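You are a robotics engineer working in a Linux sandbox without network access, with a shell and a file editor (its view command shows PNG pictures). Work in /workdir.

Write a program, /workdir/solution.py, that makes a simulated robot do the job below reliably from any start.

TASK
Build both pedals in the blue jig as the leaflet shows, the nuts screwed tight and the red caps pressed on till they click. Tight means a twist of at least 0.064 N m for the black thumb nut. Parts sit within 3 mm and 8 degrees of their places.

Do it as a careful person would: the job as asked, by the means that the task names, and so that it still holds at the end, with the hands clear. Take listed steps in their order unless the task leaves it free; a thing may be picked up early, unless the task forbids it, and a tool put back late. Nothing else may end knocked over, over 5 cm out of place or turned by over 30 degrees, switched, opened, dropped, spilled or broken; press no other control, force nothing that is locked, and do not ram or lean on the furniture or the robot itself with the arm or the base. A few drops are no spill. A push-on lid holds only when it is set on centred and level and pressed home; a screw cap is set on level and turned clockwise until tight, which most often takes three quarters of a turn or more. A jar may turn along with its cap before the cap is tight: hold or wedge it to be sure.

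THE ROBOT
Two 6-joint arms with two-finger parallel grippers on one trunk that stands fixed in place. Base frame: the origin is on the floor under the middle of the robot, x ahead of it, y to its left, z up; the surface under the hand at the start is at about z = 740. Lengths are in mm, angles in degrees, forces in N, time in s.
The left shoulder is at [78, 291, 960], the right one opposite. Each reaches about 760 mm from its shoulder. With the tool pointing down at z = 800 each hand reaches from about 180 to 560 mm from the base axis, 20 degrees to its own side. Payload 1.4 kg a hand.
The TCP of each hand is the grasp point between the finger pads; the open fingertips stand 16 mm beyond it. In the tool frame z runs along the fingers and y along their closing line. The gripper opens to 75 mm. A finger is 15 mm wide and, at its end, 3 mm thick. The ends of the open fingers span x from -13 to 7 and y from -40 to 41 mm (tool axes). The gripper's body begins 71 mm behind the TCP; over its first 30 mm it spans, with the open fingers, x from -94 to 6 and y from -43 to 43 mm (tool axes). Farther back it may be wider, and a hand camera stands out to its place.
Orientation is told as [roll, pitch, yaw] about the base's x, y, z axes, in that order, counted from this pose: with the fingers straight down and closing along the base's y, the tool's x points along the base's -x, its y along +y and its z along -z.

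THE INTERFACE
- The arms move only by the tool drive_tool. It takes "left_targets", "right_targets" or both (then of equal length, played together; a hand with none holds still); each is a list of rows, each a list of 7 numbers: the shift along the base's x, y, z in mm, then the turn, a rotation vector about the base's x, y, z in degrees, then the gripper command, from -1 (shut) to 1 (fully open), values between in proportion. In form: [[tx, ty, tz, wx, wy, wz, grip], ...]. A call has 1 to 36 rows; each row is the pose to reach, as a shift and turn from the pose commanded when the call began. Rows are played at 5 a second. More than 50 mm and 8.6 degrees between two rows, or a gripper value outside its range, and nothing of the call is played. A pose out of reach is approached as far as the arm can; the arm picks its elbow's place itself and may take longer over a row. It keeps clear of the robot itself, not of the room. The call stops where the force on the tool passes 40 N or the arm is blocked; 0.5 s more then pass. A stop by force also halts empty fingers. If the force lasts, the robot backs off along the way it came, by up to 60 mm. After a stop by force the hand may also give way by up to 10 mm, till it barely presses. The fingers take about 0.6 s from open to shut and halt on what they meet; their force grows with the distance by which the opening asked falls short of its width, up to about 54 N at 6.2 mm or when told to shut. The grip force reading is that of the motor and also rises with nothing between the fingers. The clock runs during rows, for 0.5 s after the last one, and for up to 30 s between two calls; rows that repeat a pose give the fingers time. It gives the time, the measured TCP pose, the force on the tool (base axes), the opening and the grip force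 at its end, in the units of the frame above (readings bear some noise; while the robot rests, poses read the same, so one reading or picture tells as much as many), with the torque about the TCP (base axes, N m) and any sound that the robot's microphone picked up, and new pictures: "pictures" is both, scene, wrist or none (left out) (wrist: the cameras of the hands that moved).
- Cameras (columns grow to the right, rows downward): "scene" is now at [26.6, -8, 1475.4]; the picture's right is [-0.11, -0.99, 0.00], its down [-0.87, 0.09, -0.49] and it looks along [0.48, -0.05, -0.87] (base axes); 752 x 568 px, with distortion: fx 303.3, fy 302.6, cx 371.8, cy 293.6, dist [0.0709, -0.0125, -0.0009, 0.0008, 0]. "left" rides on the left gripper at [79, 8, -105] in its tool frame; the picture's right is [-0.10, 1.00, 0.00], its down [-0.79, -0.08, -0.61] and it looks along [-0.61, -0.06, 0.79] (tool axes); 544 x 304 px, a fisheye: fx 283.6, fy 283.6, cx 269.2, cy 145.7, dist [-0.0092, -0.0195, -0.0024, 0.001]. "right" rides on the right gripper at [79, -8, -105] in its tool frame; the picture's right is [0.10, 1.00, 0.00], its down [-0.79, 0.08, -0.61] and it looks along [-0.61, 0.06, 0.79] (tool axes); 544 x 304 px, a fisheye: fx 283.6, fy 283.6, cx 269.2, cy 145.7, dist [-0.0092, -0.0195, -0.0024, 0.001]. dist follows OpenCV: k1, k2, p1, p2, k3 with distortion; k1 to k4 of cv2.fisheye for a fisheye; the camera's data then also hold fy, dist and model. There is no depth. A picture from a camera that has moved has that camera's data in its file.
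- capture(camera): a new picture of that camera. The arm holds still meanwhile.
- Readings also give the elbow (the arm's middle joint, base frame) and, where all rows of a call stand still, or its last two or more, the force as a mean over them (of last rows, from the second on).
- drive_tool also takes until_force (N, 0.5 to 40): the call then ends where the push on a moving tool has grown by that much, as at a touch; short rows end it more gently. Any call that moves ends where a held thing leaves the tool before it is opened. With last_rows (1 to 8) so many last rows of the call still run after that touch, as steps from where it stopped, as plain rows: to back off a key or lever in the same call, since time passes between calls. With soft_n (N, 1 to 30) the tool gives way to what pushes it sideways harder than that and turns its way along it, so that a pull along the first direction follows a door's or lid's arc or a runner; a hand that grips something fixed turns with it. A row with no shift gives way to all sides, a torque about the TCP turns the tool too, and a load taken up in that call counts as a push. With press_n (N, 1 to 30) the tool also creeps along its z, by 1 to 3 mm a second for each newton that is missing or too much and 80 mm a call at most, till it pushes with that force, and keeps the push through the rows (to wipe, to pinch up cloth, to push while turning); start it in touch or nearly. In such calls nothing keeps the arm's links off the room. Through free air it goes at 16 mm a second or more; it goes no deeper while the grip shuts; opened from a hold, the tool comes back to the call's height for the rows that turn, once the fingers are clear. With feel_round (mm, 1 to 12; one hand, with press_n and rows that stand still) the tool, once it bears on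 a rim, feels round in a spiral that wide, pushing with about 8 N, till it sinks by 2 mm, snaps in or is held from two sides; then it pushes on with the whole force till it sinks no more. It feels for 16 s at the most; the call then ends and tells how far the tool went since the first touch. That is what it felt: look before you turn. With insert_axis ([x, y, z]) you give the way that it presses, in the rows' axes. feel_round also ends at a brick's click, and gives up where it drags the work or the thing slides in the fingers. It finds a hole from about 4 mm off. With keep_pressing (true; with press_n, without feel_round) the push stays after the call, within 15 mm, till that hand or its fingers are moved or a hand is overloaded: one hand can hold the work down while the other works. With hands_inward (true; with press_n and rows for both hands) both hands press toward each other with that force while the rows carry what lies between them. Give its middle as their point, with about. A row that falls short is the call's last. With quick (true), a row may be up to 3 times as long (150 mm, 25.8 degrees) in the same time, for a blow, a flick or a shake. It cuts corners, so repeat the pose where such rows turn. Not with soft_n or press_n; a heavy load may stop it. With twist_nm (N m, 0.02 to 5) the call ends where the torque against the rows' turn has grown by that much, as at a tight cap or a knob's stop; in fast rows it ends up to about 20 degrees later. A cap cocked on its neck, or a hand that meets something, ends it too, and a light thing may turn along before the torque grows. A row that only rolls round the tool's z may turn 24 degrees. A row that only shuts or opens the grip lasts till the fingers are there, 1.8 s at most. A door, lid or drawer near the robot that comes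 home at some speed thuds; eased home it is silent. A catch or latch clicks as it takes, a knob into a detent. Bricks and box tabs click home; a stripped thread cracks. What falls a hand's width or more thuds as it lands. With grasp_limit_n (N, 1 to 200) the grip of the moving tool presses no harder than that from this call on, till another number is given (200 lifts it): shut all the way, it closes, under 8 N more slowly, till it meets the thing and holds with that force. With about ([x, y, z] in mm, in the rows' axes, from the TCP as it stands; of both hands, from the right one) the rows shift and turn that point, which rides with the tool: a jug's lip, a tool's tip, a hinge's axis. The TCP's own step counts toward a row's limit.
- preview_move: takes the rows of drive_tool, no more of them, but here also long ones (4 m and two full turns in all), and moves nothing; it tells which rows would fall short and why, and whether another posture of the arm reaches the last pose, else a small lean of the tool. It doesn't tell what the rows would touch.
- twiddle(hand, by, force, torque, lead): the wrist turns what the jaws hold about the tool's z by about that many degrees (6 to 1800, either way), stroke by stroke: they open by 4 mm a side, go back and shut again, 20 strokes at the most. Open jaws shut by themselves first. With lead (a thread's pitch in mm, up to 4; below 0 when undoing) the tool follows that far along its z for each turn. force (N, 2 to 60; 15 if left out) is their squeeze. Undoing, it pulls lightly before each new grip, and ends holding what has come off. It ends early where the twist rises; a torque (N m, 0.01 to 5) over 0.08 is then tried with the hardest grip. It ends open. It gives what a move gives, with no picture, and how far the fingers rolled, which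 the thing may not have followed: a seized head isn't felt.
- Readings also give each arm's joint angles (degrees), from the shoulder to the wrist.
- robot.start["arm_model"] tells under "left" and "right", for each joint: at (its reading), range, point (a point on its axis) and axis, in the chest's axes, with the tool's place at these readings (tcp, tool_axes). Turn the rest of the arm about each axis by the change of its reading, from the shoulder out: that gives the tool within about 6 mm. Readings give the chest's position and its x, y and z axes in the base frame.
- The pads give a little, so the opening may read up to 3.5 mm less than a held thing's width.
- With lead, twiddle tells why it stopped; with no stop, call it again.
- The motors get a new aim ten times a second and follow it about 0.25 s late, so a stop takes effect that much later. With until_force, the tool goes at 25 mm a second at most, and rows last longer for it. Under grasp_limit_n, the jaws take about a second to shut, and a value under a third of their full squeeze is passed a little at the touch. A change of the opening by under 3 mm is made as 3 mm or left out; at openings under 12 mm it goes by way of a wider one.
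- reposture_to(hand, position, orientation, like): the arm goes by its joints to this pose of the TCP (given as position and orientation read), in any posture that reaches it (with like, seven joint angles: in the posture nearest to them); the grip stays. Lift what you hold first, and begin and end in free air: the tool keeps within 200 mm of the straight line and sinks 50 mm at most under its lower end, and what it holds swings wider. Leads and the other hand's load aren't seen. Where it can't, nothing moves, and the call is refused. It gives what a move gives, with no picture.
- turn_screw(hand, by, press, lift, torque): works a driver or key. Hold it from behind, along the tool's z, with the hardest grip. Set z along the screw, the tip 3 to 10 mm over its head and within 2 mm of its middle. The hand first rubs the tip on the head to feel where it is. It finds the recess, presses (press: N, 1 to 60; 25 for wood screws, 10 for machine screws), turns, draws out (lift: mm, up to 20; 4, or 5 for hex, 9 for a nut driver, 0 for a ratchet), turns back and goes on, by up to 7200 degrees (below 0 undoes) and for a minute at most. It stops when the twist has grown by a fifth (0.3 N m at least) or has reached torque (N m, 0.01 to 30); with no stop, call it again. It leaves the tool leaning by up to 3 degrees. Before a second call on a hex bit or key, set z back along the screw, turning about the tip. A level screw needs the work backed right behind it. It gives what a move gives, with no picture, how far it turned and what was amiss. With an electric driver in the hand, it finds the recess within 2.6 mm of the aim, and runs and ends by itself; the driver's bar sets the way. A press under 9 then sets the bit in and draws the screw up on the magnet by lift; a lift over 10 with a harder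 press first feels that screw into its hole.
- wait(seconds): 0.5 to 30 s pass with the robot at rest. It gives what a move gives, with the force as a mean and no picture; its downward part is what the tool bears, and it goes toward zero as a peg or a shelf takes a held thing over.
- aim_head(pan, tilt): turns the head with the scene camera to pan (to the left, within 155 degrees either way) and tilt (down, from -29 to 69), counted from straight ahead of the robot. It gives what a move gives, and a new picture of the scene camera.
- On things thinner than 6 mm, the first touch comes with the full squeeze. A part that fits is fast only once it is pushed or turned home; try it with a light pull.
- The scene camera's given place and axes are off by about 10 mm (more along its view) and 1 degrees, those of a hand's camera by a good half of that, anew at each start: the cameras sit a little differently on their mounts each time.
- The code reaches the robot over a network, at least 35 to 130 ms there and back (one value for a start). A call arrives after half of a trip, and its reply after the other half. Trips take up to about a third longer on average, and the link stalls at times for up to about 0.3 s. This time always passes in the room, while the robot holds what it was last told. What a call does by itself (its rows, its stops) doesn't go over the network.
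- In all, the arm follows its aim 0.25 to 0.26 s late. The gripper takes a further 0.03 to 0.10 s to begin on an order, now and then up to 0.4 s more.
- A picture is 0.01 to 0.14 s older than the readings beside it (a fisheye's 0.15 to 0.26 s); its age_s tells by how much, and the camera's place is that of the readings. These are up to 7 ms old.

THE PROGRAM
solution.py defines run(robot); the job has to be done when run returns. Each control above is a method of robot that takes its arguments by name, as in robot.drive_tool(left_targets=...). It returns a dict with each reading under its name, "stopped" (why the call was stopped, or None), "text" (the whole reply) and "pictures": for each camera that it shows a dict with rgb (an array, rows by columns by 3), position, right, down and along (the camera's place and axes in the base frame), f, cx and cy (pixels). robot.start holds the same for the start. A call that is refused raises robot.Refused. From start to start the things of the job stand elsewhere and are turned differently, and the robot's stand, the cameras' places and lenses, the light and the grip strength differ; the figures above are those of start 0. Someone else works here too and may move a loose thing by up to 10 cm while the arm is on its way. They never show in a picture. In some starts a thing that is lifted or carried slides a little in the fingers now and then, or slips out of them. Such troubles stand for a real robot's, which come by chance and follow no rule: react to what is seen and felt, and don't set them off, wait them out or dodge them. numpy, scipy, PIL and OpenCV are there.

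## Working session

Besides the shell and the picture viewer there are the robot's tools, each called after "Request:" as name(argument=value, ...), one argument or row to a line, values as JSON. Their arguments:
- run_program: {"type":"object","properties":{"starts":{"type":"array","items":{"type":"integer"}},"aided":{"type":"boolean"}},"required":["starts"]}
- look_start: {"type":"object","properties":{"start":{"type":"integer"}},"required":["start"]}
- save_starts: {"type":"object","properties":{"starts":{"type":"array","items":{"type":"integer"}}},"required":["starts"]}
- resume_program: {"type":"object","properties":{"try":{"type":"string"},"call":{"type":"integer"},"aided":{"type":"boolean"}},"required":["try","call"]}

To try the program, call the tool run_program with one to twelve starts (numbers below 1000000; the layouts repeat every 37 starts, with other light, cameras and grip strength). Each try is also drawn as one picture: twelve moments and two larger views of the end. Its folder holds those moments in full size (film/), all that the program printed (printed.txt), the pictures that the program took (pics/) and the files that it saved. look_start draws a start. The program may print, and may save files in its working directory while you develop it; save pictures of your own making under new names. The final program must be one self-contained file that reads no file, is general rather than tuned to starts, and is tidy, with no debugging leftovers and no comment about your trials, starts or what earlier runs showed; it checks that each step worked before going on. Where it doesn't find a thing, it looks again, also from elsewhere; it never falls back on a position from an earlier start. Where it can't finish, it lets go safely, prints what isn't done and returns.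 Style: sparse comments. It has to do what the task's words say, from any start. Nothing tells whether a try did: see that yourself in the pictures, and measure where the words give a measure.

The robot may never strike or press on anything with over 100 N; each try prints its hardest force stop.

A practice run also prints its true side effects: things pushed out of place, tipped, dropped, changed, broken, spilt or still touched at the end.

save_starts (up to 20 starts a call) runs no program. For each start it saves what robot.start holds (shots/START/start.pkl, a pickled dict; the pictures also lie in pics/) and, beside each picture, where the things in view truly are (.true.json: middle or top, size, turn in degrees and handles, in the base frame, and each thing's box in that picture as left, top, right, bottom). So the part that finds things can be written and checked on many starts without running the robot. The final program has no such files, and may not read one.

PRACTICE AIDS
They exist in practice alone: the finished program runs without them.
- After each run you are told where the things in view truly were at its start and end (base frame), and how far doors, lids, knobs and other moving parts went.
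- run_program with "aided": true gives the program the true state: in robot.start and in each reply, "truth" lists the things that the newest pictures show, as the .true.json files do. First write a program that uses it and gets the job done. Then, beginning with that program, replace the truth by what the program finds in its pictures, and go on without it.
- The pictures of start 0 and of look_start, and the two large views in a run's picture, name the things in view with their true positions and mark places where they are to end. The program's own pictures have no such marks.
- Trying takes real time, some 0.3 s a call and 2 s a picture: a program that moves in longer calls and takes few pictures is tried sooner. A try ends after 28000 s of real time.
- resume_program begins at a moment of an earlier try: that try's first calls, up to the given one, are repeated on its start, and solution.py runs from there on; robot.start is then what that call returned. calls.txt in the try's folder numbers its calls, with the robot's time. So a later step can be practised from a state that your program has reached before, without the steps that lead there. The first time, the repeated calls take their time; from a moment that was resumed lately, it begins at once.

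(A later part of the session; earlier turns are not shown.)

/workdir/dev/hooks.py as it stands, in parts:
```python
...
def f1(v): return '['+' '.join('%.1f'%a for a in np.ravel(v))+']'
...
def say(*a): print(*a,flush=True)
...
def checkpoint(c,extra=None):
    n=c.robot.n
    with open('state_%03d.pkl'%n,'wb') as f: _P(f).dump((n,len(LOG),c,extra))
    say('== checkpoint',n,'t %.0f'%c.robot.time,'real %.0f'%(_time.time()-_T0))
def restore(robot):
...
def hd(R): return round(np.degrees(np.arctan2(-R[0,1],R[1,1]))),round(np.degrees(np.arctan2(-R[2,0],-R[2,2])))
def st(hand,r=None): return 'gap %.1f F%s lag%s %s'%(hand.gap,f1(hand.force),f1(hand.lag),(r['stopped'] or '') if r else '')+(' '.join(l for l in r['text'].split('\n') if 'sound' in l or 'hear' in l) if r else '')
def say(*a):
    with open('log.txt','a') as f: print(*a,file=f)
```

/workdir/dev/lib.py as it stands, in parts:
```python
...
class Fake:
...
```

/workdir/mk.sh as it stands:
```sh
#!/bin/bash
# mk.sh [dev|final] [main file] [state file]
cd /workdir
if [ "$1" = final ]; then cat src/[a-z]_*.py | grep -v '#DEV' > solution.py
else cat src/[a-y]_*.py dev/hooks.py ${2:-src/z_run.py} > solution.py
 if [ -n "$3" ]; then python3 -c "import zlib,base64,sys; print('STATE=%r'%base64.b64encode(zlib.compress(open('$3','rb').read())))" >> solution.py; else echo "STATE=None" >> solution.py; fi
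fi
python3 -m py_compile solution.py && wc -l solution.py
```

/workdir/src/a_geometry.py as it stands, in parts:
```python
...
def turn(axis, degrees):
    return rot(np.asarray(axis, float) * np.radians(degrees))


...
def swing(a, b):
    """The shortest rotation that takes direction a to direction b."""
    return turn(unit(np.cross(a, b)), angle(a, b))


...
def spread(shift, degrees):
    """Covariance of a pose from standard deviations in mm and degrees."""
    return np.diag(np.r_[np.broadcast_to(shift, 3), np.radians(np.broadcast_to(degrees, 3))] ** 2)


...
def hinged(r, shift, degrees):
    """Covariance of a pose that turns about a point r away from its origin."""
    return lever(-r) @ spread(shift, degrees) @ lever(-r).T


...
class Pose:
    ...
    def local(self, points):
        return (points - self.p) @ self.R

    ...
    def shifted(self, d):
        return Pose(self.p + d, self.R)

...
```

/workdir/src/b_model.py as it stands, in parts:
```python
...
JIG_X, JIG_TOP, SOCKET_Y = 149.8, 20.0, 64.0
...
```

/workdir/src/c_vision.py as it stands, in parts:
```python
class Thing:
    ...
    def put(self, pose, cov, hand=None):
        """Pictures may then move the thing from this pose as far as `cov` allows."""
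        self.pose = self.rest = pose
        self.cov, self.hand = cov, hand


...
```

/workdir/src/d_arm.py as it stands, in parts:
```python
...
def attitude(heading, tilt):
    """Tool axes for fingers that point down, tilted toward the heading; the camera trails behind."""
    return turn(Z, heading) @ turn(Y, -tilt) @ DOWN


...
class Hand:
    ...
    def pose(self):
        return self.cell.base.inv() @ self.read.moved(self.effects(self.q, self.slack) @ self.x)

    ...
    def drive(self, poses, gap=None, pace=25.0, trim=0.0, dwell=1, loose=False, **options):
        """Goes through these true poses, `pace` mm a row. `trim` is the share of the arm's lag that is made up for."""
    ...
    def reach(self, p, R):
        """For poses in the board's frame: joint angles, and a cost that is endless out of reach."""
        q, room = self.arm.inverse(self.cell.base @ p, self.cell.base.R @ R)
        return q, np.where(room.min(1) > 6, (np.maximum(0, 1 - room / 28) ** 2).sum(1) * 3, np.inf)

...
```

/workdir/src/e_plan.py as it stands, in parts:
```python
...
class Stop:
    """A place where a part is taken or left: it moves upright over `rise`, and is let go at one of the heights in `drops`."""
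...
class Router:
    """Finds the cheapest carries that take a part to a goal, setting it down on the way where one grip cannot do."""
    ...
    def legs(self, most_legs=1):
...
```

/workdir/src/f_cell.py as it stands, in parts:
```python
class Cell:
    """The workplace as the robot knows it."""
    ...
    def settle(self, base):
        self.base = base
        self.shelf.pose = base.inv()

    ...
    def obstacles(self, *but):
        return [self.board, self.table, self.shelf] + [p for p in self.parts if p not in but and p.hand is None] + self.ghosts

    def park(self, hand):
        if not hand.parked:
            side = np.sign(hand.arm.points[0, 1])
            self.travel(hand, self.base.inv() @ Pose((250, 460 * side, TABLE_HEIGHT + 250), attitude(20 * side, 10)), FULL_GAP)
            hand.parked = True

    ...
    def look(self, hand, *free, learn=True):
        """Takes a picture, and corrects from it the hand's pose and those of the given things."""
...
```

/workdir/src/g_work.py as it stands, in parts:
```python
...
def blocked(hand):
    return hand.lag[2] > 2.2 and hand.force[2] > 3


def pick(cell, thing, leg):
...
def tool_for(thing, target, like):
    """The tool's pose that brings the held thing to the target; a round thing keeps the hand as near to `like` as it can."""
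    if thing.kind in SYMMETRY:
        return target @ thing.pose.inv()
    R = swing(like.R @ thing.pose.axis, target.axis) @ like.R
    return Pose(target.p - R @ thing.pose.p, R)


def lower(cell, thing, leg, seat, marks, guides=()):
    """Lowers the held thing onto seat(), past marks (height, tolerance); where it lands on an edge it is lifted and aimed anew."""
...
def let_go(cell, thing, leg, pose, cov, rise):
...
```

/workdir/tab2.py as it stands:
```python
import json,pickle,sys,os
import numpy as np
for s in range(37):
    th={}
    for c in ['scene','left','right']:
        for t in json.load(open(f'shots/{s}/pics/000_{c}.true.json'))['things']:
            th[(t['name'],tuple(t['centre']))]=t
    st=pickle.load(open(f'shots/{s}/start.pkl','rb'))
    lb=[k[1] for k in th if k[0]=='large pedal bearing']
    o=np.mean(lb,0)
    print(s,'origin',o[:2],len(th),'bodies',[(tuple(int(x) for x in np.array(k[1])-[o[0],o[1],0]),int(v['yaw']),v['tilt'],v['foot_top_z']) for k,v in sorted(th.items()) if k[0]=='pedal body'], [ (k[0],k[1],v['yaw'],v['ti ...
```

```bash
cd /workdir && cat src/g_work.py dev/hooks.py dev/x2.py dev/x3.py dev/lib.py
```

```text
SQUEEZE = {'seal': 14, 'cap': 22}
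GRIP_FORCE = 30
HOPS = [(0, 0), (0, 0), (0.7, 0), (-0.7, 0), (0, 0.6), (0, -0.6), (1.4, 0), (-1.4, 0), (0.7, 0.6), (-0.7, -0.6), (2.2, 0), (-2.2, 0)]
TOES = np.array([(6.3, 0, 15.1), (-5.7, 0, 15.1)])


def ground_axes(hand):
    """Level directions away from the shoulder and across."""
    away = unit((hand.pose.p - hand.cell.base.local(hand.arm.points[0])) * (1, 1, 0))
    return np.array([away, np.cross(Z, away)])


def line_up(cell, hand, goal, free, tolerance, tries=4):
    """Looks and corrects till the tool stands at goal(). Only the way across is trimmed finely: the arm does not hold the other."""
    for k in range(tries):
        cell.look(hand, *free)
        miss = hand.pose.minus(goal())
        away, across = ground_axes(hand) @ miss[:3]
        say('    miss %.1f %.1f %.1f' % (away, across, miss[2]), f1(np.degrees(miss[3:])), st(hand)) #DEV
        if abs(across) < tolerance and abs(away) < tolerance + 1.2 and np.degrees(np.linalg.norm(miss[3:5])) < 1.5 or k == tries - 1:
            break
        hand.drive([goal()], pace=1.2 if np.linalg.norm(miss[:3]) < 5 else 4, trim=0.25)


def blocked(hand):
    return hand.lag[2] > 2.2 and hand.force[2] > 3


def pick(cell, thing, leg):
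    hand, grip = leg.hand, leg.grip
    held = thing.pose.inv() @ leg.source @ grip.pose
    cell.travel(hand, (thing.pose @ held).shifted(Z * 30), grip.opening)
    cell.look(hand, thing)
    hand.drive([(thing.pose @ held).shifted(Z * z) for z in (22, 0)], pace=7, dwell=2)
    line_up(cell, hand, lambda: thing.pose @ held, [thing], 1.0, 3)
    r = hand.drive([hand.pose], 0, dwell=6, loose=True, grasp_limit_n=SQUEEZE.get(thing.kind, GRIP_FORCE))
    say('  shut', st(hand, r)) #DEV
    cell.look(hand, thing)
    pose = hand.pose.inv() @ thing.pose @ held @ grip.pose.inv()
    thing.put(pose, hinged(pose.R @ grip.point, (0.5, 0.3, 0.5), (1, 2, 1.5)), hand)
    hand.load = thing
    hand.drive([hand.pose.shifted(Z * (16 if thing.kind in RINGS else 24))], pace=7, loose=True)
    cell.look(hand, thing)
    thing.rest = thing.pose


def tool_for(thing, target, like):
    """The tool's pose that brings the held thing to the target; a round thing keeps the hand as near to `like` as it can."""
    if thing.kind in SYMMETRY:
        return target @ thing.pose.inv()
    R = swing(like.R @ thing.pose.axis, target.axis) @ like.R
    return Pose(target.p - R @ thing.pose.p, R)


def lower(cell, thing, leg, seat, marks, guides=()):
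    """Lowers the held thing onto seat(), past marks (height, tolerance); where it lands on an edge it is lifted and aimed anew."""
    hand, offset = leg.hand, np.zeros(3)
    like = leg.target @ leg.grip.pose

    def tool(height):
        return tool_for(thing, seat().shifted(seat().axis * height + offset), like)

    cell.travel(hand, tool(marks[0][0] + 10))
    hand.drive([tool(marks[0][0])], pace=4)
    hops, k, height, tolerance = iter(HOPS[1:]), 1, *marks[0]
    while k < len(marks):
        if tolerance:
            line_up(cell, hand, lambda: tool(height), [thing, *guides], tolerance)
        far = height - marks[k][0] > 15
        hand.drive([tool(marks[k][0])], pace=8 if far else 2, dwell=1 if far else 2, loose=True)
        reached = (where(thing).p - seat().p)[2]
        say('  to %.0f at %.1f' % (marks[k][0], reached), f1(ground_axes(hand) @ (hand.pose.p - tool(reached).p)), st(hand)) #DEV
        if not blocked(hand):
            offset, (height, tolerance), k = 0 * offset, marks[k], k + 1
            continue
        hop = next(hops, None)
        height, tolerance = reached + 5, 0.35
        hand.drive([hand.pose.shifted(Z * 9)], pace=5, dwell=0, loose=True)
        if hop is None:
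            raise Trouble('the %s does not go on' % thing.kind)
        offset = np.array(hop) @ ground_axes(hand)
        hand.drive([tool(height)], pace=1.5)


def let_go(cell, thing, leg, pose, cov, rise):
    hand = leg.hand
    r = hand.drive([], leg.grip.opening, dwell=4)
    say('  open', st(hand, r)) #DEV
    thing.put(pose, cov)
    hand.load = None
    hand.drive([hand.pose.shifted(Z * rise)], pace=10, loose=True)


def toe_pose(point, R):
    """The tool's pose that puts the lowest corner of the fingertips at a point."""
    return Pose(point - R @ TOES[(TOES @ R[2]).argmin()], R)
import pickle, time as _time
LOG=[]; _T0=_time.time()
def f1(v): return '['+' '.join('%.1f'%a for a in np.ravel(v))+']'
def f6(e): return f1(e[:3])+f1(np.degrees(e[3:]))
def say(*a): print(*a,flush=True)
def note(tag,hand,view,expected,found,free,poses):
    n=len(LOG); cell=hand.cell
    rec=dict(n=n,side=hand.side,rgb=view.rgb,lens=(view.f,view.c,view.dist,view.fisheye),pose=(view.pose.p,view.pose.R),expected=(expected.p,expected.R),mount=(view.mount.p,view.mount.R),cov=view.cov,gap=hand.gap,
        read=(hand.read.p,hand.read.R),q=hand.q,slack=hand.slack,base=(cell.base.p,cell.base.R),found=found,
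        edges=(view.edges.uv.astype('f2'),view.miss.astype('f2'),view.weight.astype('f2')),uv=view.edges.uv.astype('f4'),
        parts=[(t.kind,t.pose.p,t.pose.R,t.hand is not None,t.trusted,t in free,t.cov,poses[free.index(t)].p if t in free else None,poses[free.index(t)].R if t in free else None) for t in cell.parts])
    LOG.append(n); pickle.dump(rec,open('look_%03d.pkl'%n,'wb'))
    say('  #%d %s %d %.2f e%s'%(n,hand.side[0],len(view.miss),found,f6(view.pose.minus(expected))),*['| %s %d %.2f d%s'%(t.kind,t.shown,t.found,f6(t.pose.minus(p))) for t,p in zip(free,poses)])
def cheat(cell):
    truth=cell.robot.start['truth']
    O=np.mean([t['centre'] for t in truth if t['name']=='large pedal bearing'],0); O[2]=752
    cell.settle(Pose(O))
    for t in truth:
        if t['name']=='pedal body': cell.parts.append(Thing('body',SHAPES['body'],Pose(np.array(t['centre'])-O-Z*40,turn(Z,t['yaw']+90)),spread(.7,.7)))
class Counted:
    def __init__(s,robot,n=0,start=None): s._r=robot; s.time=0; s.n=n; s.start=start or robot.start; s.Refused=robot.Refused
    def __getattr__(s,name):
        f=getattr(s._r,name)
        def call(**k):
            s.n+=1; s.last=f(**k); s.time=s.last.get('time',s.time)
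            with open('replies.pkl','ab') as o: pickle.dump((s.n,name,k,{a:b for a,b in s.last.items() if a not in('pictures',)}),o)
            return s.last
        return call
import io as _io, sys as _sys
class _P(pickle.Pickler):
    def persistent_id(s,o):
        if isinstance(o,Counted): return ('robot',)
        if isinstance(o,type) and globals().get(o.__name__) is o: return ('class',o.__name__)
        if isinstance(o,list):
            for k,v in SHAPES.items():
                if o is v: return ('shape',k)
    def reducer_override(s,o):
        if isinstance(o,(Block,Turned)): o.outlines={}
        if isinstance(o,Hand): o.shapes={}
        return NotImplemented
def checkpoint(c,extra=None):
    n=c.robot.n
    with open('state_%03d.pkl'%n,'wb') as f: _P(f).dump((n,len(LOG),c,extra))
    say('== checkpoint',n,'t %.0f'%c.robot.time,'real %.0f'%(_time.time()-_T0))
def restore(robot):
    import base64,zlib
    r=Counted(robot)
    class U(pickle.Unpickler):
        def persistent_load(s,p): return r if p[0]=='robot' else globals()[p[1]] if p[0]=='class' else SHAPES[p[1]]
    r.n,k,c,extra=U(_io.BytesIO(zlib.decompress(base64.b64decode(STATE)))).load()
    LOG.extend(range(k)); r.last=robot.start
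    c.board=Thing('board',board_solids())
    for p in c.parts: p.skin=Thing(p.kind,p.solids).skin
    return c,extra
def hd(R): return round(np.degrees(np.arctan2(-R[0,1],R[1,1]))),round(np.degrees(np.arctan2(-R[2,0],-R[2,2])))
def st(hand,r=None): return 'gap %.1f F%s lag%s %s'%(hand.gap,f1(hand.force),f1(hand.lag),(r['stopped'] or '') if r else '')+(' '.join(l for l in r['text'].split('\n') if 'sound' in l or 'hear' in l) if r else '')
def say(*a):
    with open('log.txt','a') as f: print(*a,file=f)


def fetch(c,kind,s,z,rise,drops,y=0):
    th=max([p for p in c.parts if p.kind==kind and not getattr(p,'done',0)],key=lambda p:p.pose.p[1]*s)
    leg,=Router(c,th,c.obstacles(th),Stop(th.pose,15),[Stop(Pose((JIG_X,s*64+y,z)),rise,drops)]).legs()
    say(kind,s,leg.hand.side,hd((leg.source@leg.grip.pose).R),hd((leg.target@leg.grip.pose).R),leg.drop,f1(leg.grip.point),f1(leg.grip.pose.local(leg.grip.point)))
    for o in c.hands:
        if o is not leg.hand: c.park(o)
    pick(c,th,leg); th.done=1
    return th,leg
def fitted(c,kind,s): return [p for p in c.parts if p.kind==kind and getattr(p,'done',0) and p.hand is None and p.pose.p[1]*s>0][0]
def seat_of(c,s,leg):
    b=fitted(c,'body',s)
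    return lambda:Pose(b.pose@(0,(leg.target.p[1]-64*s),leg.target.p[2]-28),swing(Z,b.pose.axis)@leg.target.R)


def fetch(c,kind,s,z,rise,drops,y=0):
    th=max([p for p in c.parts if p.kind==kind and not getattr(p,'done',0)],key=lambda p:p.pose.p[1]*s)
    leg,=Router(c,th,c.obstacles(th),Stop(th.pose,15),[Stop(Pose((JIG_X,s*64+y,z)),rise,drops)]).legs()
    say(kind,s,leg.hand.side,hd((leg.source@leg.grip.pose).R),hd((leg.target@leg.grip.pose).R),leg.drop,f1(leg.grip.point),f1(leg.grip.pose.local(leg.grip.point)))
    for o in c.hands:
        if o is not leg.hand: c.park(o)
    pick(c,th,leg); th.done=1
    return th,leg
def fitted(c,kind,s): return [p for p in c.parts if p.kind==kind and getattr(p,'done',0) and p.hand is None and p.pose.p[1]*s>0][0]
def seat_of(c,s,leg):
    b=fitted(c,'body',s)
    return lambda:Pose(b.pose@(0,(leg.target.p[1]-64*s),leg.target.p[2]-28),swing(Z,b.pose.axis)@leg.target.R)
def run(robot):
    c,S=restore(robot); L,R=c.hands
    for p in c.parts:
        p.rest=p.pose
        if getattr(p,'done',0):
            z={'body':28,'spindle':4,'seal':24,'large bearing':28,'small bearing':102}[p.kind]
            p.put(Pose((JIG_X,64*np.sign(p.pose.p[1]),z),turn(Z,60*round(p.pose.yaw/60)*(p.kind=='spindle'))),hinged(Z*(10-z),(.25,.25,.1),(.35,.35,1)))
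    L.x[19:22]=R.x[19:22]*0; L.P+=np.diag(L.SPREADS**2)*.1
    sb=fitted(c,'small bearing',1); sb.put(sb.pose.shifted(Z*6),spread((.3,.3,3),1))
    c.park(R); A=attitude(-30,18); top=np.array((JIG_X,64,114.))
    c.travel(L,toe_pose(top+Z*20,A),9); c.look(L,sb); say(f1(sb.pose.p))
    L.drive([toe_pose(top+Z*13,A)],pace=4); line_up(c,L,lambda:toe_pose(top+Z*13,A),[sb],.6)
    for z in (2,-2,-5,-8):
        r=L.drive([toe_pose(top+Z*z,A)],pace=2,dwell=2,loose=True); say('press',z,st(L,r))
    L.drive([toe_pose(top+Z*15,A)],pace=6,loose=True); sb.put(Pose((JIG_X,64,102)),spread((.3,.3,3),1)); c.look(L,sb); say(f1(sb.pose.p),sb.found)
    if sb.found<.5 or sb.pose.p[2]>103.5: return
    for s in(1,-1):
        th,leg=fetch(c,'bush',s,108,18,np.arange(0,14,1.))
        seat=seat_of(c,s,leg); lower(c,th,leg,seat,[(20,.35),(10,0),(leg.drop,0)][:3 if leg.drop<8 else 2],[fitted(c,'body',s)])
        let_go(c,th,leg,seat(),spread((.3,.3,2),1),22); c.look(leg.hand,th); say('lies',f1(th.pose.p),th.found)
    checkpoint(c)
    th,leg=fetch(c,'nut',-1,116,12,(0,))
    seat=seat_of(c,-1,leg); lower(c,th,leg,seat,[(12,.35),(9,0)],[fitted(c,'body',-1)])
    checkpoint(c,(th,leg))
    for z in (8,6,4,2):
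        r=leg.hand.drive([tool_for(th,seat().shifted(Z*z),leg.hand.pose)],pace=1,dwell=2,loose=True); v=c.look(leg.hand,th,learn=False); say(z,f1((v.pose@th.pose).p),st(leg.hand,r))
import sys,pickle,glob,json,os,time
for _f in sorted(glob.glob('/workdir/src/[a-y]_*.py')): exec(compile(open(_f).read(),_f,'exec'))
from PIL import Image
np.set_printoptions(precision=2,suppress=True,linewidth=200)
class Fake:
    def __init__(s,n): s.start=pickle.load(open(f'/workdir/shots/{n}/start.pkl','rb'))
def draw(v,sc=2,crop=None,dots=True):
    im=cv2.resize(v.rgb,None,fx=sc,fy=sc,interpolation=cv2.INTER_CUBIC)
    if dots:
      for u,n,m,w in zip(v.edges.uv,v.edges.normal,v.miss,v.weight):
        c=(0,255,0) if w>.3 and abs(m)<1 else (255,0,255) if w>.3 else (255,0,0)
        cv2.circle(im,tuple(np.round(((u+.5)*sc-.5)*8).astype(int)),9,c,-1,cv2.LINE_AA,3)
    if v.fisheye: im=im[::-1,::-1]
    if crop: im=im[int(crop[1]*sc):int(crop[3]*sc),int(crop[0]*sc):int(crop[2]*sc)]
    return np.ascontiguousarray(im)
def sheet(ims,cols,f='/workdir/pics/a.png'):
    w=max(i.shape[1] for i in ims);h=max(i.shape[0] for i in ims)
    M=Image.new('RGB',(w*min(cols,len(ims)),h*((len(ims)+cols-1)//cols)))
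    for k,i in enumerate(ims): M.paste(Image.fromarray(np.ascontiguousarray(i)),(k%cols*w,k//cols*h))
    M.save(f)
def hd(R): return round(np.degrees(np.arctan2(-R[0,1],R[1,1]))),round(np.degrees(np.arctan2(-R[2,0],-R[2,2])))
def f1(v): return '['+' '.join('%.1f'%a for a in np.ravel(v))+']'
def f6(e): return f1(e[:3])+f1(np.degrees(e[3:]))
class FH:
    pass
def rundir(n): return sorted(glob.glob('/workdir/runs/%03d_*'%n))[0] if isinstance(n,int) else '/workdir/runs/'+n
def load(run,n):
    """-> view, things (board first), record"""
    r=pickle.load(open(rundir(run)+'/look_%03d.pkl'%n,'rb'))
    f,c,d,fe=r['lens']; h=FH(); h.pose=Pose(*r['pose'])
    rgb=r['rgb'] if 'rgb' in r else cv2.imdecode(r['png'],1)
    v=View(dict(rgb=rgb,f=f[0],fy=f[1],cx=c[0],cy=c[1],dist=d,model='fisheye' if fe else ''),h.pose,Pose(*r['mount']),r['cov'],h)
    fg=Thing('fingers',finger_solids(r['gap'])); fg.hand=h; fg.trusted=False; v.riders=[fg]
    T=[Thing('board',board_solids())]
    for k,p,R,inh,tr,free,cov,p0,R0 in r['parts']:
        t=Thing(k,SHAPES[k],Pose(p,R),cov); t.hand=h if inh else None; t.trusted=tr; t.free=free; t.before=Pose(p0,R0) if free else None; T.append(t)
    T[0].free=False
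    return v,T,r
def zoom(v,pt,half=45,sc=5,dots=True):
    u=v.project(pt); x,y=(v.size-1-u) if v.fisheye else u
    x=np.clip(x,half,v.size[0]-half); y=np.clip(y,half,v.size[1]-half)
    return draw(v,sc,(int(x-half),int(y-half),int(x+half),int(y+half)),dots)
def replies(run):
    out=[]
    with open(rundir(run)+'/replies.pkl','rb') as f:
        while 1:
            try: out.append(pickle.load(f))
            except EOFError: return out
```

```bash
cd /workdir; python3 tab2.py; ls runs; ls start0/pics; ls runs/013_start0 | head -30; cat runs/013_start0/log.txt 2>/dev/null | tail -30
```

```text
0 origin [332. -25.] 16 bodies [((48, -182, 792), -99, 0, [752.0, 832.0]), ((180, 215, 796), -90, 0, [756.0, 836.0])] []
1 origin [332. -75.] 16 bodies [((-11, -313, 792), -11, 0, [752.0, 832.0]), ((204, 282, 792), 7, 0, [752.0, 832.0])] []
2 origin [432.  75.] 16 bodies [((-72, -249, 780), 70, 0, [740.0, 820.0]), ((279, 295, 754), -90, 89, [739.0, 768.0])] []
3 origin [382. -25.] 16 bodies [((-68, -42, 780), -106, 0, [740.0, 820.0]), ((264, 35, 753), -92, 90, [740.0, 766.0])] []
4 origin [332.  25.] 16 bodies [((155, -181, 793), 140, 7, [748.0, 838.0]), ((180, 215, 796), -90, 0, [756.0, 836.0])] []
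5 origin [282. -75.] 16 bodies [((162, 274, 792), -126, 0, [752.0, 832.0]), ((240, -30, 780), -85, 0, [740.0, 820.0])] []
6 origin [282. -25.] 16 bodies [((58, -289, 792), 104, 0, [752.0, 832.0]), ((260, 322, 753), 123, 90, [740.0, 766.0])] []
7 origin [232. -75.] 16 bodies [((-9, -375, 764), 179, 74, [740.0, 788.0]), ((58, 310, 792), -99, 0, [752.0, 832.0])] []
8 origin [382. -75.] 16 bodies [((116, -340, 780), -17, 0, [740.0, 820.0]), ((264, 228, 756), 122, 95, [736.0, 776.0])] []
9 origin [382.  25.] 16 bodies [((174, -252, 792), 14, 0, [752.0, 832.0]), ((265, 190, 756), -128, 95, [736.0, 776.0])] []
10 origin [282. -25.] 16 bodies [((30, -348, 780), -176, 0, [740.0, 820.0]), ((142, 249, 772), 51, 81, [749.0, 796.0])] [('pedal spindle', (383.0, 258.0, 814.0), -89.0, 3)]
11 origin [382.  25.] 16 bodies [((20, -331, 780), 180, 0, [740.0, 820.0]), ((281, 20, 753), 86, 90, [740.0, 766.0])] []
12 origin [332.  25.] 16 bodies [((130, 193, 792), 99, 0, [752.0, 832.0]), ((243, -161, 780), -104, 0, [740.0, 820.0])] []
13 origin [282.  25.] 16 bodies [((46, 147, 792), 92, 0, [752.0, 832.0]), ((150, -301, 792), 75, 0, [752.0, 832.0])] []
14 origin [332. -25.] 16 bodies [((243, -206, 783), 39, 9, [736.0, 829.0]), ((266, 273, 757), 121, 96, [737.0, 776.0])] []
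15 origin [432. -25.] 16 bodies [((146, -359, 756), -27, 95, [736.0, 776.0]), ((216, 143, 766), -162, 90, [737.0, 795.0])] []
16 origin [382. -25.] 16 bodies [((34, -373, 764), 168, 74, [738.0, 789.0]), ((216, 274, 792), 36, 0, [752.0, 832.0])] []
17 origin [282. -75.] 16 bodies [((175, 265, 792), 41, 0, [752.0, 832.0]), ((270, -172, 756), 125, 94, [736.0, 775.0])] []
18 origin [332. -75.] 16 bodies [((189, 250, 792), 111, 0, [752.0, 832.0]), ((191, -181, 792), -29, 0, [752.0, 832.0])] []
19 origin [382.  25.] 16 bodies [((55, -39, 792), -109, 0, [752.0, 832.0]), ((215, 150, 792), 90, 0, [752.0, 832.0])] []
20 origin [332. -25.] 16 bodies [((46, -40, 792), 98, 0, [752.0, 832.0]), ((160, 231, 792), -178, 0, [752.0, 832.0])] []
21 origin [332. -25.] 16 bodies [((50, -307, 792), 69, 0, [752.0, 832.0]), ((151, 203, 793), 177, 7, [748.0, 838.0])] []
22 origin [432. -25.] 16 bodies [((180, -215, 796), -90, 0, [756.0, 836.0]), ((206, 274, 792), 32, 0, [752.0, 832.0])] []
23 origin [ 282. -125.] 16 bodies [((181, -290, 792), -156, 0, [752.0, 832.0]), ((270, 89, 753), 70, 90, [740.0, 766.0])] []
24 origin [382.  25.] 16 bodies [((187, -257, 793), 120, 7, [748.0, 838.0]), ((241, 227, 783), -170, 9, [736.0, 829.0])] []
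25 origin [432.  25.] 16 bodies [((238, 183, 783), 151, 9, [736.0, 830.0]), ((270, -167, 753), -85, 90, [737.0, 769.0])] []
26 origin [432. -25.] 16 bodies [((-74, -228, 780), 104, 0, [740.0, 820.0]), ((186, 269, 792), -120, 0, [752.0, 832.0])] []
27 origin [332. -75.] 16 bodies [((30, -346, 780), 176, 0, [740.0, 820.0]), ((242, 212, 780), 103, 0, [740.0, 820.0])] []
28 origin [332. -25.] 16 bodies [((159, -186, 793), -54, 7, [748.0, 838.0]), ((204, 260, 792), 11, 0, [752.0, 832.0])] []
29 origin [382.  25.] 16 bodies [((124, -334, 780), 5, 0, [740.0, 820.0]), ((217, 250, 792), 136, 0, [752.0, 832.0])] []
30 origin [432. -75.] 16 bodies [((150, 214, 793), -143, 4, [750.0, 836.0]), ((195, -170, 792), -177, 0, [752.0, 832.0])] []
31 origin [432. -75.] 16 bodies [((183, -287, 792), -58, 0, [752.0, 832.0]), ((188, 310, 792), 115, 0, [752.0, 832.0])] []
32 origin [ 432. -125.] 16 bodies [((167, -254, 792), 1, 0, [752.0, 832.0]), ((216, 273, 792), 59, 0, [752.0, 832.0])] []
33 origin [432. -25.] 16 bodies [((183, 262, 792), 113, 0, [752.0, 832.0]), ((263, -164, 756), -46, 95, [736.0, 777.0])] []
34 origin [382.  25.] 16 bodies [((153, 286, 792), 103, 0, [752.0, 832.0]), ((182, -265, 793), 72, 6, [749.0, 837.0])] []
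35 origin [382.  75.] 16 bodies [((147, -204, 792), 47, 0, [752.0, 832.0]), ((211, 224, 792), -101, 0, [752.0, 832.0])] []
36 origin [ 382. -125.] 16 bodies [((57, 90, 792), -102, 0, [752.0, 832.0]), ((76, -45, 792), 83, 0, [752.0, 832.0])] []
002_start1
004_start0
005_start10
005_start15
005_start16
005_start2
005_start26
005_start3
005_start7
005_start8
006_start0
006_start4
007_start0
008_start0
009_start0
010_start0
011_start0
012_start0
012_start32
013_start0
000_left.json
000_left.png
000_right.json
000_right.png
000_scene.json
000_scene.png
calls.txt
film
film.png
log.txt
look_100.pkl
look_101.pkl
look_102.pkl
look_103.pkl
look_104.pkl
pics
printed.txt
replies.pkl
solution.py
  #100 l 839 0.92 e[6.1 0.7 1.5][-0.4 -0.3 -0.2] | small bearing 46 0.08 d[-0.0 -0.0 -1.2][0.0 -0.0 -0.0]
[149.8 64.0 106.8]
  #101 l 951 0.90 e[0.6 2.0 -0.2][0.1 0.0 0.1] | small bearing 44 0.13 d[-0.0 -0.0 -1.5][-0.1 0.0 0.0]
    miss -2.1 1.4 -1.1 [0.1 0.6 -0.1] gap 7.9 F[3.8 -1.2 -0.1] lag[-1.6 0.7 -1.0] 
  #102 l 951 0.90 e[-0.0 0.8 0.1][-0.0 0.0 0.1] | small bearing 46 0.13 d[-0.0 -0.0 0.6][0.0 -0.0 0.0]
    miss -1.6 0.9 -0.4 [0.1 0.3 -0.2] gap 7.9 F[2.0 -1.2 -0.2] lag[-0.9 1.1 -0.5] 
  #103 l 934 0.91 e[-0.1 0.1 0.4][-0.0 0.0 0.0] | small bearing 55 0.19 d[-0.1 -0.2 1.7][0.0 -0.1 -0.0]
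    miss 0.1 -0.1 1.2 [-0.0 0.1 -0.2] gap 7.9 F[-2.7 3.1 -1.3] lag[0.1 -0.1 0.9] 
press 2 gap 7.9 F[3.4 -0.3 9.4] lag[2.7 -1.7 6.2] 
press -2 gap 7.9 F[2.0 -0.7 11.6] lag[3.9 -2.1 9.4] 
press -5 gap 7.9 F[1.4 0.1 15.9] lag[4.2 -2.8 11.8] 
press -8 gap 7.9 F[0.0 0.1 19.9] lag[5.2 -2.7 14.2] 
  #104 l 926 0.91 e[0.2 1.0 -0.1][0.1 0.1 0.1] | small bearing 50 0.57 d[-0.1 0.0 4.7][-0.4 -0.6 -0.0]
[149.7 64.0 106.7] 0.5679235820403736
```

View /workdir/start0/pics/000_scene.png

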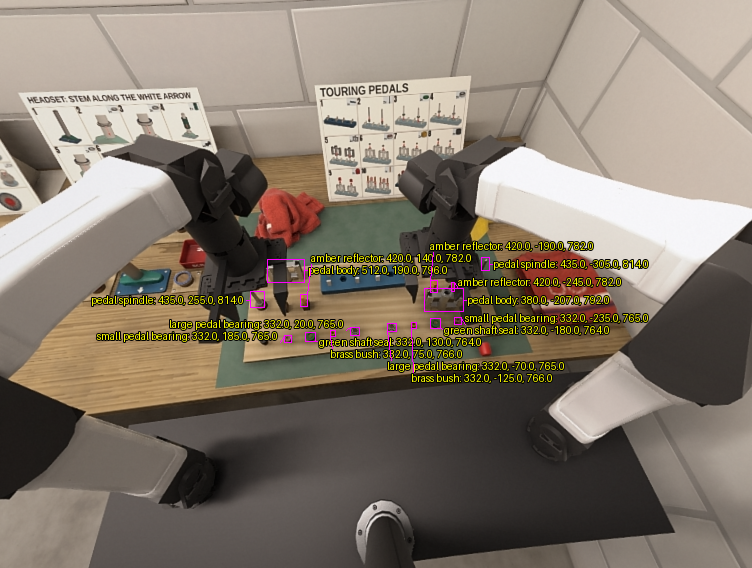

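```bash
cd /workdir && cat > dev/x2.py <<'EOF'


def fetch(c,kind,s,z,rise,drops,y=0):
    th=max([p for p in c.parts if p.kind==kind and not getattr(p,'done',0)],key=lambda p:p.pose.p[1]*s)
    leg,=Router(c,th,c.obstacles(th),Stop(th.pose,15),[Stop(Pose((JIG_X,s*64+y,z)),rise,drops)]).legs()
    say(kind,s,leg.hand.side,hd((leg.source@leg.grip.pose).R),hd((leg.target@leg.grip.pose).R),leg.drop,f1(leg.grip.point),f1(leg.grip.pose.local(leg.grip.point)))
    for o in c.hands:
        if o is not leg.hand: c.park(o)
    pick(c,th,leg); th.done=1
    return th,leg
def fitted(c,kind,s): return [p for p in c.parts if p.kind==kind and getattr(p,'done',0) and p.hand is None and p.pose.p[1]*s>0][0]
def seat_of(c,s,leg):
    b=fitted(c,'body',s)
    return lambda:Pose(b.pose@(0,(leg.target.p[1]-64*s),leg.target.p[2]-28),swing(Z,b.pose.axis)@leg.target.R)
def patch(c):
    L,R=c.hands
    for p in c.parts:
        p.rest=p.pose
        if getattr(p,'done',0):
            z={'body':28,'spindle':4,'seal':24,'large bearing':28,'small bearing':102}[p.kind]
            p.put(Pose((JIG_X,64*np.sign(p.pose.p[1]),z),turn(Z,60*round(p.pose.yaw/60)*(p.kind=='spindle'))),hinged(Z*(10-z),(.25,.25,.1),(.35,.35,1)))
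    L.x[19:22]=R.x[19:22]*0; L.P+=np.diag(L.SPREADS**2)*.1
    sb=fitted(c,'small bearing',1); sb.put(Pose((JIG_X,64,122)),spread((1,1,5),5)); sb.trusted=False
def mom(h,r): return 'M[%.2f %.2f %.2f] gf %.1f'%(*r[h.side+'_moment'],r[h.side+'_grip_force'])
EOF
cat > dev/x3b.py <<'EOF'
def run(robot):
    c,S=restore(robot); L,R=c.hands; patch(c)
    s=-1
    th,leg=fetch(c,'bush',s,108,18,np.arange(0,14,1.))
    seat=seat_of(c,s,leg); lower(c,th,leg,seat,[(20,.35),(10,0),(leg.drop,0)][:3 if leg.drop<8 else 2],[fitted(c,'body',s)])
    let_go(c,th,leg,seat(),spread((.3,.3,2),1),22); c.look(leg.hand,th); say('lies',f1(th.pose.p),th.found)
    th,leg=fetch(c,'nut',-1,116,12,(0,))
    seat=seat_of(c,-1,leg); lower(c,th,leg,seat,[(14,.35),(11,0)],[fitted(c,'body',-1)])
    checkpoint(c,(th,leg))
    for z in (9,7,5,3,1,-1):
        r=leg.hand.drive([tool_for(th,seat().shifted(Z*z),leg.hand.pose)],pace=1,dwell=2,loose=True); v=c.look(leg.hand,th,learn=False); say(z,f1((v.pose@th.pose).p),st(leg.hand,r))
        if blocked(leg.hand): break
    checkpoint(c,(th,leg))
EOF
cat dev/x2.py dev/x3b.py > dev/x3.py; ./mk.sh dev dev/x3.py runs/010_start0/state_242.pkl
```

```text
1358 solution.py
```

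Request:
resume_program(
  try="010_start0",
  call=242,
  aided=true,
)

```text
start 0: the program ran to its end; ended at 419 s after 48 calls; force stops 0; side effects: ped nut b is still touched; picture: runs/014_start0/film.png
truly, at the start (base frame, mm): pedal spindle middle [435.0, 255.0, 814.0], turned -90.0 degrees; green shaft seal middle [332.0, 130.0, 764.0], turned -90.0 degrees; large pedal bearing middle [332.0, 20.0, 765.0], turned -90.0 degrees; pedal body middle [512.0, 190.0, 796.0], turned -90.0 degrees; small pedal bearing middle [332.0, 185.0, 765.0], turned -90.0 degrees; brass bush middle [332.0, 75.0, 766.0], turned -90.0 degrees; amber reflector middle [420.0, 140.0, 782.0], turned -90.0 degrees; amber reflector middle [420.0, 195.0, 782.0], turned -90.0 degrees; pedal spindle middle [435.0, -305.0, 814.0], turned -90.0 degrees; green shaft seal middle [332.0, -180.0, 764.0], turned -90.0 degrees; large pedal bearing middle [332.0, -70.0, 765.0], turned -90.0 degrees; pedal body middle [380.0, -207.0, 792.0], turned -99.0 degrees; small pedal bearing middle [332.0, -235.0, 765.0], turned -90.0 degrees; brass bush middle [332.0, -125.0, 766.0], turned -90.0 degrees; amber reflector middle [420.0, -190.0, 782.0], turned -90.0 degrees; amber reflector middle [420.0, -245.0, 782.0], turned -90.0 degrees
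truly, at the end (base frame, mm): pedal spindle middle [482.0, 39.0, 816.0], turned -150.0 degrees; green shaft seal middle [482.0, 39.0, 778.0], turned 176.0 degrees; pedal body middle [482.0, 39.0, 820.0], turned -90.0 degrees; small pedal bearing middle [481.0, 38.0, 874.0], turned -107.0 degrees; brass bush middle [332.0, 75.0, 766.0], turned -90.0 degrees; amber reflector middle [420.0, 140.0, 782.0], turned -90.0 degrees; amber reflector middle [420.0, 195.0, 782.0], turned -90.0 degrees; pedal spindle middle [482.0, -89.0, 816.0], turned -91.0 degrees; green shaft seal middle [482.0, -89.0, 778.0], turned -40.0 degrees; pedal body middle [483.0, -89.0, 820.0], turned -90.0 degrees; small pedal bearing middle [483.0, -89.0, 857.0], turned -64.0 degrees; brass bush middle [483.0, -89.0, 864.0], turned -45.0 degrees; amber reflector middle [420.0, -190.0, 782.0], turned -90.0 degrees; amber reflector middle [420.0, -245.0, 782.0], turned -90.0 degrees; black thumb nut middle [332.0, 240.0, 767.0], turned -90.0 degrees; red dust cap middle [497.0, 275.0, 766.0], turned -19.0 degrees
```

```bash
cd /workdir && cat runs/014_start0/log.txt; ls runs/014_start0/state*
```

```text
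bush -1 right (0, 15) (45, 15) 6.0 [0.0 0.0 4.0] [0.3 0.0 8.4]
  #100 r 929 0.93 e[0.6 -0.1 0.7][-0.3 0.1 -0.0] | bush 41 0.92 d[0.1 0.1 0.0][-0.0 0.0 -0.0]
  #101 r 799 0.91 e[-0.5 0.1 0.1][-0.1 0.1 0.0] | bush 42 0.70 d[0.1 0.0 0.0][0.1 0.2 -0.0]
    miss -0.4 0.0 1.9 [-0.1 -0.1 0.1] gap 22.1 F[-0.2 0.1 1.5] lag[0.0 -0.3 1.9] 
  shut gap 12.0 F[-1.0 -0.2 -0.2] lag[-0.0 -0.5 0.2] 
  #102 r 823 0.91 e[-0.3 -0.2 0.1][-0.0 0.0 0.0] | bush 26 0.41 d[-0.1 -0.1 -0.0][-0.1 -0.1 0.0]
  #103 r 892 0.93 e[0.1 -0.2 -0.2][-0.1 -0.0 0.0] | bush 28 0.90 d[0.0 -0.2 0.1][-0.0 0.8 0.0]
  #104 r 961 0.88 e[0.6 0.5 -0.0][0.1 -0.1 -0.0] | bush 28 0.79 d[-0.1 -0.1 0.0][-0.1 0.1 0.1] | body 317 0.64 d[0.2 0.2 0.0][0.0 -0.0 0.0]
    miss -0.8 -0.5 0.2 [0.1 -0.2 -0.2] gap 12.0 F[0.5 0.9 0.6] lag[-1.0 -1.2 0.2] 
  #105 r 966 0.88 e[0.2 0.1 0.0][0.1 -0.1 -0.0] | bush 29 0.83 d[0.0 0.1 -0.0][0.1 -0.4 -0.0] | body 320 0.62 d[-0.0 0.0 -0.0][0.0 0.0 0.1]
    miss -0.9 -0.5 0.1 [0.2 -0.5 -0.2] gap 12.0 F[-0.5 -0.2 0.5] lag[-0.6 -0.8 0.1] 
  #106 r 944 0.87 e[0.1 0.0 -0.1][0.0 -0.0 -0.1] | bush 29 0.80 d[-0.0 -0.1 0.0][-0.1 0.6 0.1] | body 310 0.63 d[0.0 -0.0 0.0][-0.0 -0.0 -0.1]
    miss -0.7 -0.7 0.4 [-0.4 0.6 0.1] gap 12.0 F[0.0 -0.4 1.0] lag[-0.4 -1.0 0.5] 
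  #107 r 965 0.88 e[0.1 -0.7 -0.3][-0.0 0.0 0.0] | bush 30 0.80 d[0.0 -0.0 -0.0][0.1 -0.0 -0.1] | body 321 0.64 d[-0.0 0.0 0.0][0.0 0.0 0.0]
    miss -0.8 -0.5 -1.8 [-0.3 0.0 0.0] gap 12.0 F[-1.5 0.1 -0.9] lag[-0.3 -0.1 -1.4] 
  to 10 at 10.6 [0.3 -0.3] gap 12.0 F[-0.4 0.3 0.7] lag[0.5 -0.2 0.6] 
  to 6 at 7.1 [0.1 -0.6] gap 12.0 F[-0.6 0.3 0.7] lag[0.4 -0.4 1.1] 
  open gap 21.8 F[-2.7 -0.7 0.3] lag[0.3 0.0 0.7] 
  #108 r 893 0.88 e[0.3 0.5 -0.4][0.0 -0.1 -0.0] | bush 18 0.81 d[0.0 -0.0 -0.5][0.2 0.1 0.0]
lies [150.0 -63.9 107.5] 0.8146205588327186
nut -1 right (15, 15) (45, 15) 0 [0.0 0.0 5.5] [0.3 0.0 6.8]
  #109 r 721 0.89 e[0.4 0.2 0.3][0.1 -0.0 0.1] | nut 53 0.93 d[0.0 0.1 0.0][-0.2 0.2 0.0]
  #110 r 587 0.85 e[-0.4 0.7 0.2][0.1 0.0 0.1] | nut 53 0.81 d[-0.1 -0.0 -0.0][0.1 0.0 -0.0]
    miss -1.2 0.5 0.3 [-0.1 -0.0 -0.0] gap 25.0 F[0.5 -0.7 0.4] lag[-0.9 0.2 0.2] 
  shut gap 15.6 F[0.4 -0.1 -0.4] lag[-0.1 0.0 -0.4] 
  #111 r 591 0.86 e[-0.1 -0.0 -0.1][-0.0 0.1 -0.0] | nut 38 0.45 d[0.1 0.2 0.1][-0.2 -0.1 0.0]
  #112 r 682 0.87 e[-0.1 -0.2 -0.1][-0.1 0.0 -0.1] | nut 36 0.66 d[-0.0 0.2 -0.1][0.3 3.1 -0.2]
  #113 r 926 0.87 e[0.5 0.0 0.1][-0.0 -0.1 0.0] | nut 36 0.85 d[-0.0 0.1 0.2][0.1 0.4 -0.1] | body 294 0.61 d[0.1 -0.1 0.0][0.1 0.0 -0.0]
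    miss 0.4 0.4 0.1 [-0.6 0.1 -0.1] gap 15.6 F[-3.3 -1.1 -1.6] lag[-0.2 0.1 0.2] 
  #114 r 933 0.88 e[0.0 0.2 -0.4][0.0 0.0 -0.1] | nut 36 0.82 d[0.1 -0.1 -0.0][-0.0 0.1 0.0] | body 303 0.58 d[-0.0 -0.0 -0.0][-0.1 -0.1 -0.0]
    miss -0.9 0.4 -1.4 [-0.4 0.3 -0.1] gap 15.6 F[1.9 2.2 0.1] lag[-1.1 -0.1 -1.0] 
  #115 r 933 0.88 e[0.1 0.1 -0.0][-0.0 -0.0 -0.0] | nut 36 0.84 d[0.0 -0.0 -0.0][-0.0 -0.1 0.0] | body 304 0.58 d[-0.0 0.0 0.0][0.0 0.0 0.0]
    miss -1.0 0.3 -1.4 [-0.3 0.2 -0.1] gap 15.6 F[2.4 0.8 0.9] lag[-0.9 -0.2 -1.3] 
  to 11 at 12.8 [0.6 0.2] gap 15.6 F[-1.0 0.4 1.4] lag[0.7 0.1 1.8] 
== checkpoint 280 t 410 real 83
  #116 r 922 0.87 e[0.1 -0.1 0.2][-0.1 -0.0 0.0] | nut 35 0.82 d[-0.0 0.0 -0.0][0.0 0.3 -0.0]
9 [149.1 -64.4 125.1] gap 15.6 F[1.2 0.4 0.9] lag[-0.6 -0.8 -0.1] 
  #117 r 907 0.89 e[0.3 -0.0 0.1][-0.1 0.1 0.0] | nut 35 0.82 d[0.0 0.0 -0.0][-0.2 -0.4 0.1]
7 [149.8 -64.1 122.7] gap 15.6 F[3.2 1.2 -1.0] lag[-0.2 -0.4 -0.5] 
  #118 r 911 0.88 e[0.3 -0.0 0.5][-0.1 0.0 0.0] | nut 40 0.69 d[0.2 -0.2 -0.0][0.4 1.4 -0.2]
5 [149.8 -64.4 121.7] gap 15.6 F[-2.8 -1.5 -0.4] lag[-0.3 -0.4 0.1] 
  #119 r 920 0.88 e[0.1 0.1 0.4][-0.0 -0.1 -0.0] | nut 36 0.64 d[0.1 0.1 -0.1][-0.2 1.7 0.2]
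3 [150.2 -64.1 121.4] gap 15.6 F[-1.5 -0.1 3.0] lag[0.5 -0.7 1.9] 
  #120 r 912 0.88 e[0.0 -0.4 0.8][0.1 -0.3 -0.1] | nut 37 0.87 d[0.0 -0.0 -0.1][0.1 1.2 -0.1]
1 [150.4 -64.0 121.4] gap 15.6 F[1.7 1.1 6.5] lag[0.7 -0.0 3.4] 
== checkpoint 290 t 419 real 126
runs/014_start0/state_280.pkl
runs/014_start0/state_290.pkl
```

```bash
cd /workdir && export OMP_NUM_THREADS=1 && cat > t1.py <<'EOF'
exec(open('dev/lib.py').read())
c=Cell(Fake(0))
H=np.arange(-180,181,5)
for O in [(232,-75),(332,-25),(382,25),(432,-25),(432,75),(432,-125)]:
    c.settle(Pose((*O,752)))
    for s in (1,-1):
        for hand in c.hands:
            out=[]
            for t in (0,10,20,30,40,50):
                R=np.array([attitude(h,t) for h in H]); p=np.array((JIG_X,64*s,122))-R@(0.3,0,5)
                q,cost=hand.reach(p,R); ok=cost<1.6
                # longest run
                best=(0,0,0);k=0
                while k<len(H):
                    if ok[k]:
                        j=k
                        while j+1<len(H) and ok[j+1] and abs(q[j+1]-q[j]).max()<.6: j+=1
                        if H[j]-H[k]>best[0]: best=(H[j]-H[k],H[k],H[j])
                        k=j
                    k+=1
                out.append('%d:%d..%d'%(t,best[1],best[2]) if best[0] else '%d:-'%t)
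            print(O,s,hand.side[0],*out)
print(np.degrees(c.hands[0].arm.range))
EOF
python3 t1.py
```

```text
(232, -75) 1 l 0:-10..70 10:-150..60 20:-140..55 30:-135..50 40:-130..45 50:-125..40
(232, -75) 1 r 0:-70..155 10:-65..150 20:-60..140 30:-50..135 40:-45..130 50:-40..125
(232, -75) -1 l 0:- 10:- 20:- 30:-105..0 40:-115..10 50:-120..15
(232, -75) -1 r 0:-90..140 10:-85..135 20:-75..130 30:-70..125 40:-65..115 50:-55..110
(332, -25) 1 l 0:- 10:- 20:-105..45 30:-110..45 40:-110..45 50:-110..45
(332, -25) 1 r 0:- 10:- 20:- 30:-15..95 40:-25..105 50:-30..105
(332, -25) -1 l 0:- 10:- 20:- 30:-70..-15 40:-95..10 50:-100..15
(332, -25) -1 r 0:-85..-50 10:-75..130 20:-65..120 30:-60..115 40:-60..110 50:-55..110
(382, 25) 1 l 0:- 10:- 20:-80..30 30:-95..45 40:-95..50 50:-100..50
(382, 25) 1 r 0:- 10:- 20:- 30:- 40:10..65 50:-5..85
(382, 25) -1 l 0:- 10:- 20:- 30:-50..-20 40:-85..10 50:-95..20
(382, 25) -1 r 0:- 10:- 20:25..35 30:-25..85 40:-35..95 50:-40..100
(432, -25) 1 l 0:- 10:- 20:- 30:-35..-20 40:-70..20 50:-85..30
(432, -25) 1 r 0:- 10:- 20:- 30:- 40:15..50 50:-10..75
(432, -25) -1 l 0:- 10:- 20:- 30:- 40:- 50:-65..-10
(432, -25) -1 r 0:- 10:- 20:- 30:-15..60 40:-35..80 50:-40..85
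(432, 75) 1 l 0:- 10:- 20:- 30:-70..35 40:-80..45 50:-85..50
(432, 75) 1 r 0:- 10:- 20:- 30:- 40:- 50:-
(432, 75) -1 l 0:- 10:- 20:- 30:- 40:-65..10 50:-80..25
(432, 75) -1 r 0:- 10:- 20:- 30:- 40:0..60 50:-15..80
(432, -125) 1 l 0:- 10:- 20:- 30:- 40:- 50:-70..0
(432, -125) 1 r 0:- 10:- 20:- 30:0..50 40:-25..75 50:-35..85
(432, -125) -1 l 0:- 10:- 20:- 30:- 40:- 50:-
(432, -125) -1 r 0:- 10:- 20:-15..40 30:-50..70 40:-55..80 50:-60..80
[[-148.  173.]
 [ -88.  118.]
 [   2.  175.]
 [ -88.   88.]
 [   2.  178.]
 [-118.  118.]]
```

```bash
cd /workdir && cat > dev/x3b.py <<'EOF'
def run(robot):
    c,(th,leg)=restore(robot); h=leg.hand
    body=fitted(c,'body',-1)
    def orbit(z,heading,tilt=15):
        R=attitude(heading,tilt); return Pose(body.pose@(0,0,z+5.5-28)-R@(0.3,0,6.8),R)
    z=121.4; h0=45
    def stroke(a,b,z,force,twist):
        r=h.drive([orbit(z,x) for x in np.linspace(a,b,int(abs(a-b)/6.2)+2)[1:]],0,loose=False,grasp_limit_n=force,twist_nm=twist)
        say('stroke to',hd(h.pose.R),f1(h.pose.p-orbit(z,hd(h.pose.R)[0]).p),st(h,r),mom(h,r),'t %.0f'%c.robot.time)
        return r
    r=stroke(45,-55,z-1.5,15,.08)
    say(r['text'])
    tests=[(15,.08),(15,.08),(15,.12),(15,.3),(30,.3),(200,.5),(200,1.5)]
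    tight=0
    for k in range(22):
        h.drive([],25,dwell=2)
        if k==0:
            h.load=None; th.put(Pose(body.pose@(0,0,z-28)),spread((.4,.4,1),1))
        a=hd(h.pose.R)[0]
        h.drive([orbit(z,x) for x in np.linspace(a,100,int(abs(a-100)/6.2)+2)[1:]])
        th.put(Pose(body.pose@(0,0,z-28)),spread((.4,.4,1),1))
        c.look(h,th,body); z=th.pose.p[2]; say('nut',f1(th.pose.p),'miss',f1(h.pose.p-orbit(z,100).p))
        force,twist=tests[tight]
        r=h.drive([orbit(z,100)],0,dwell=4,grasp_limit_n=force); say('shut',force,twist,st(h,r),mom(h,r))
        r=stroke(100,-55,z-.5,force,twist)
        if r['stopped'] or tight>2:
            tight+=1
            if tight==1: checkpoint(c,(th,leg))
        if tight==len(tests): break
    h.drive([],25,dwell=3); h.drive([h.pose.shifted(Z*25)]); c.look(h,th)
    checkpoint(c,(th,leg))
EOF
cat dev/x2.py dev/x3b.py > dev/x3.py; ./mk.sh dev dev/x3.py runs/014_start0/state_290.pkl
```

```text
1376 solution.py
```

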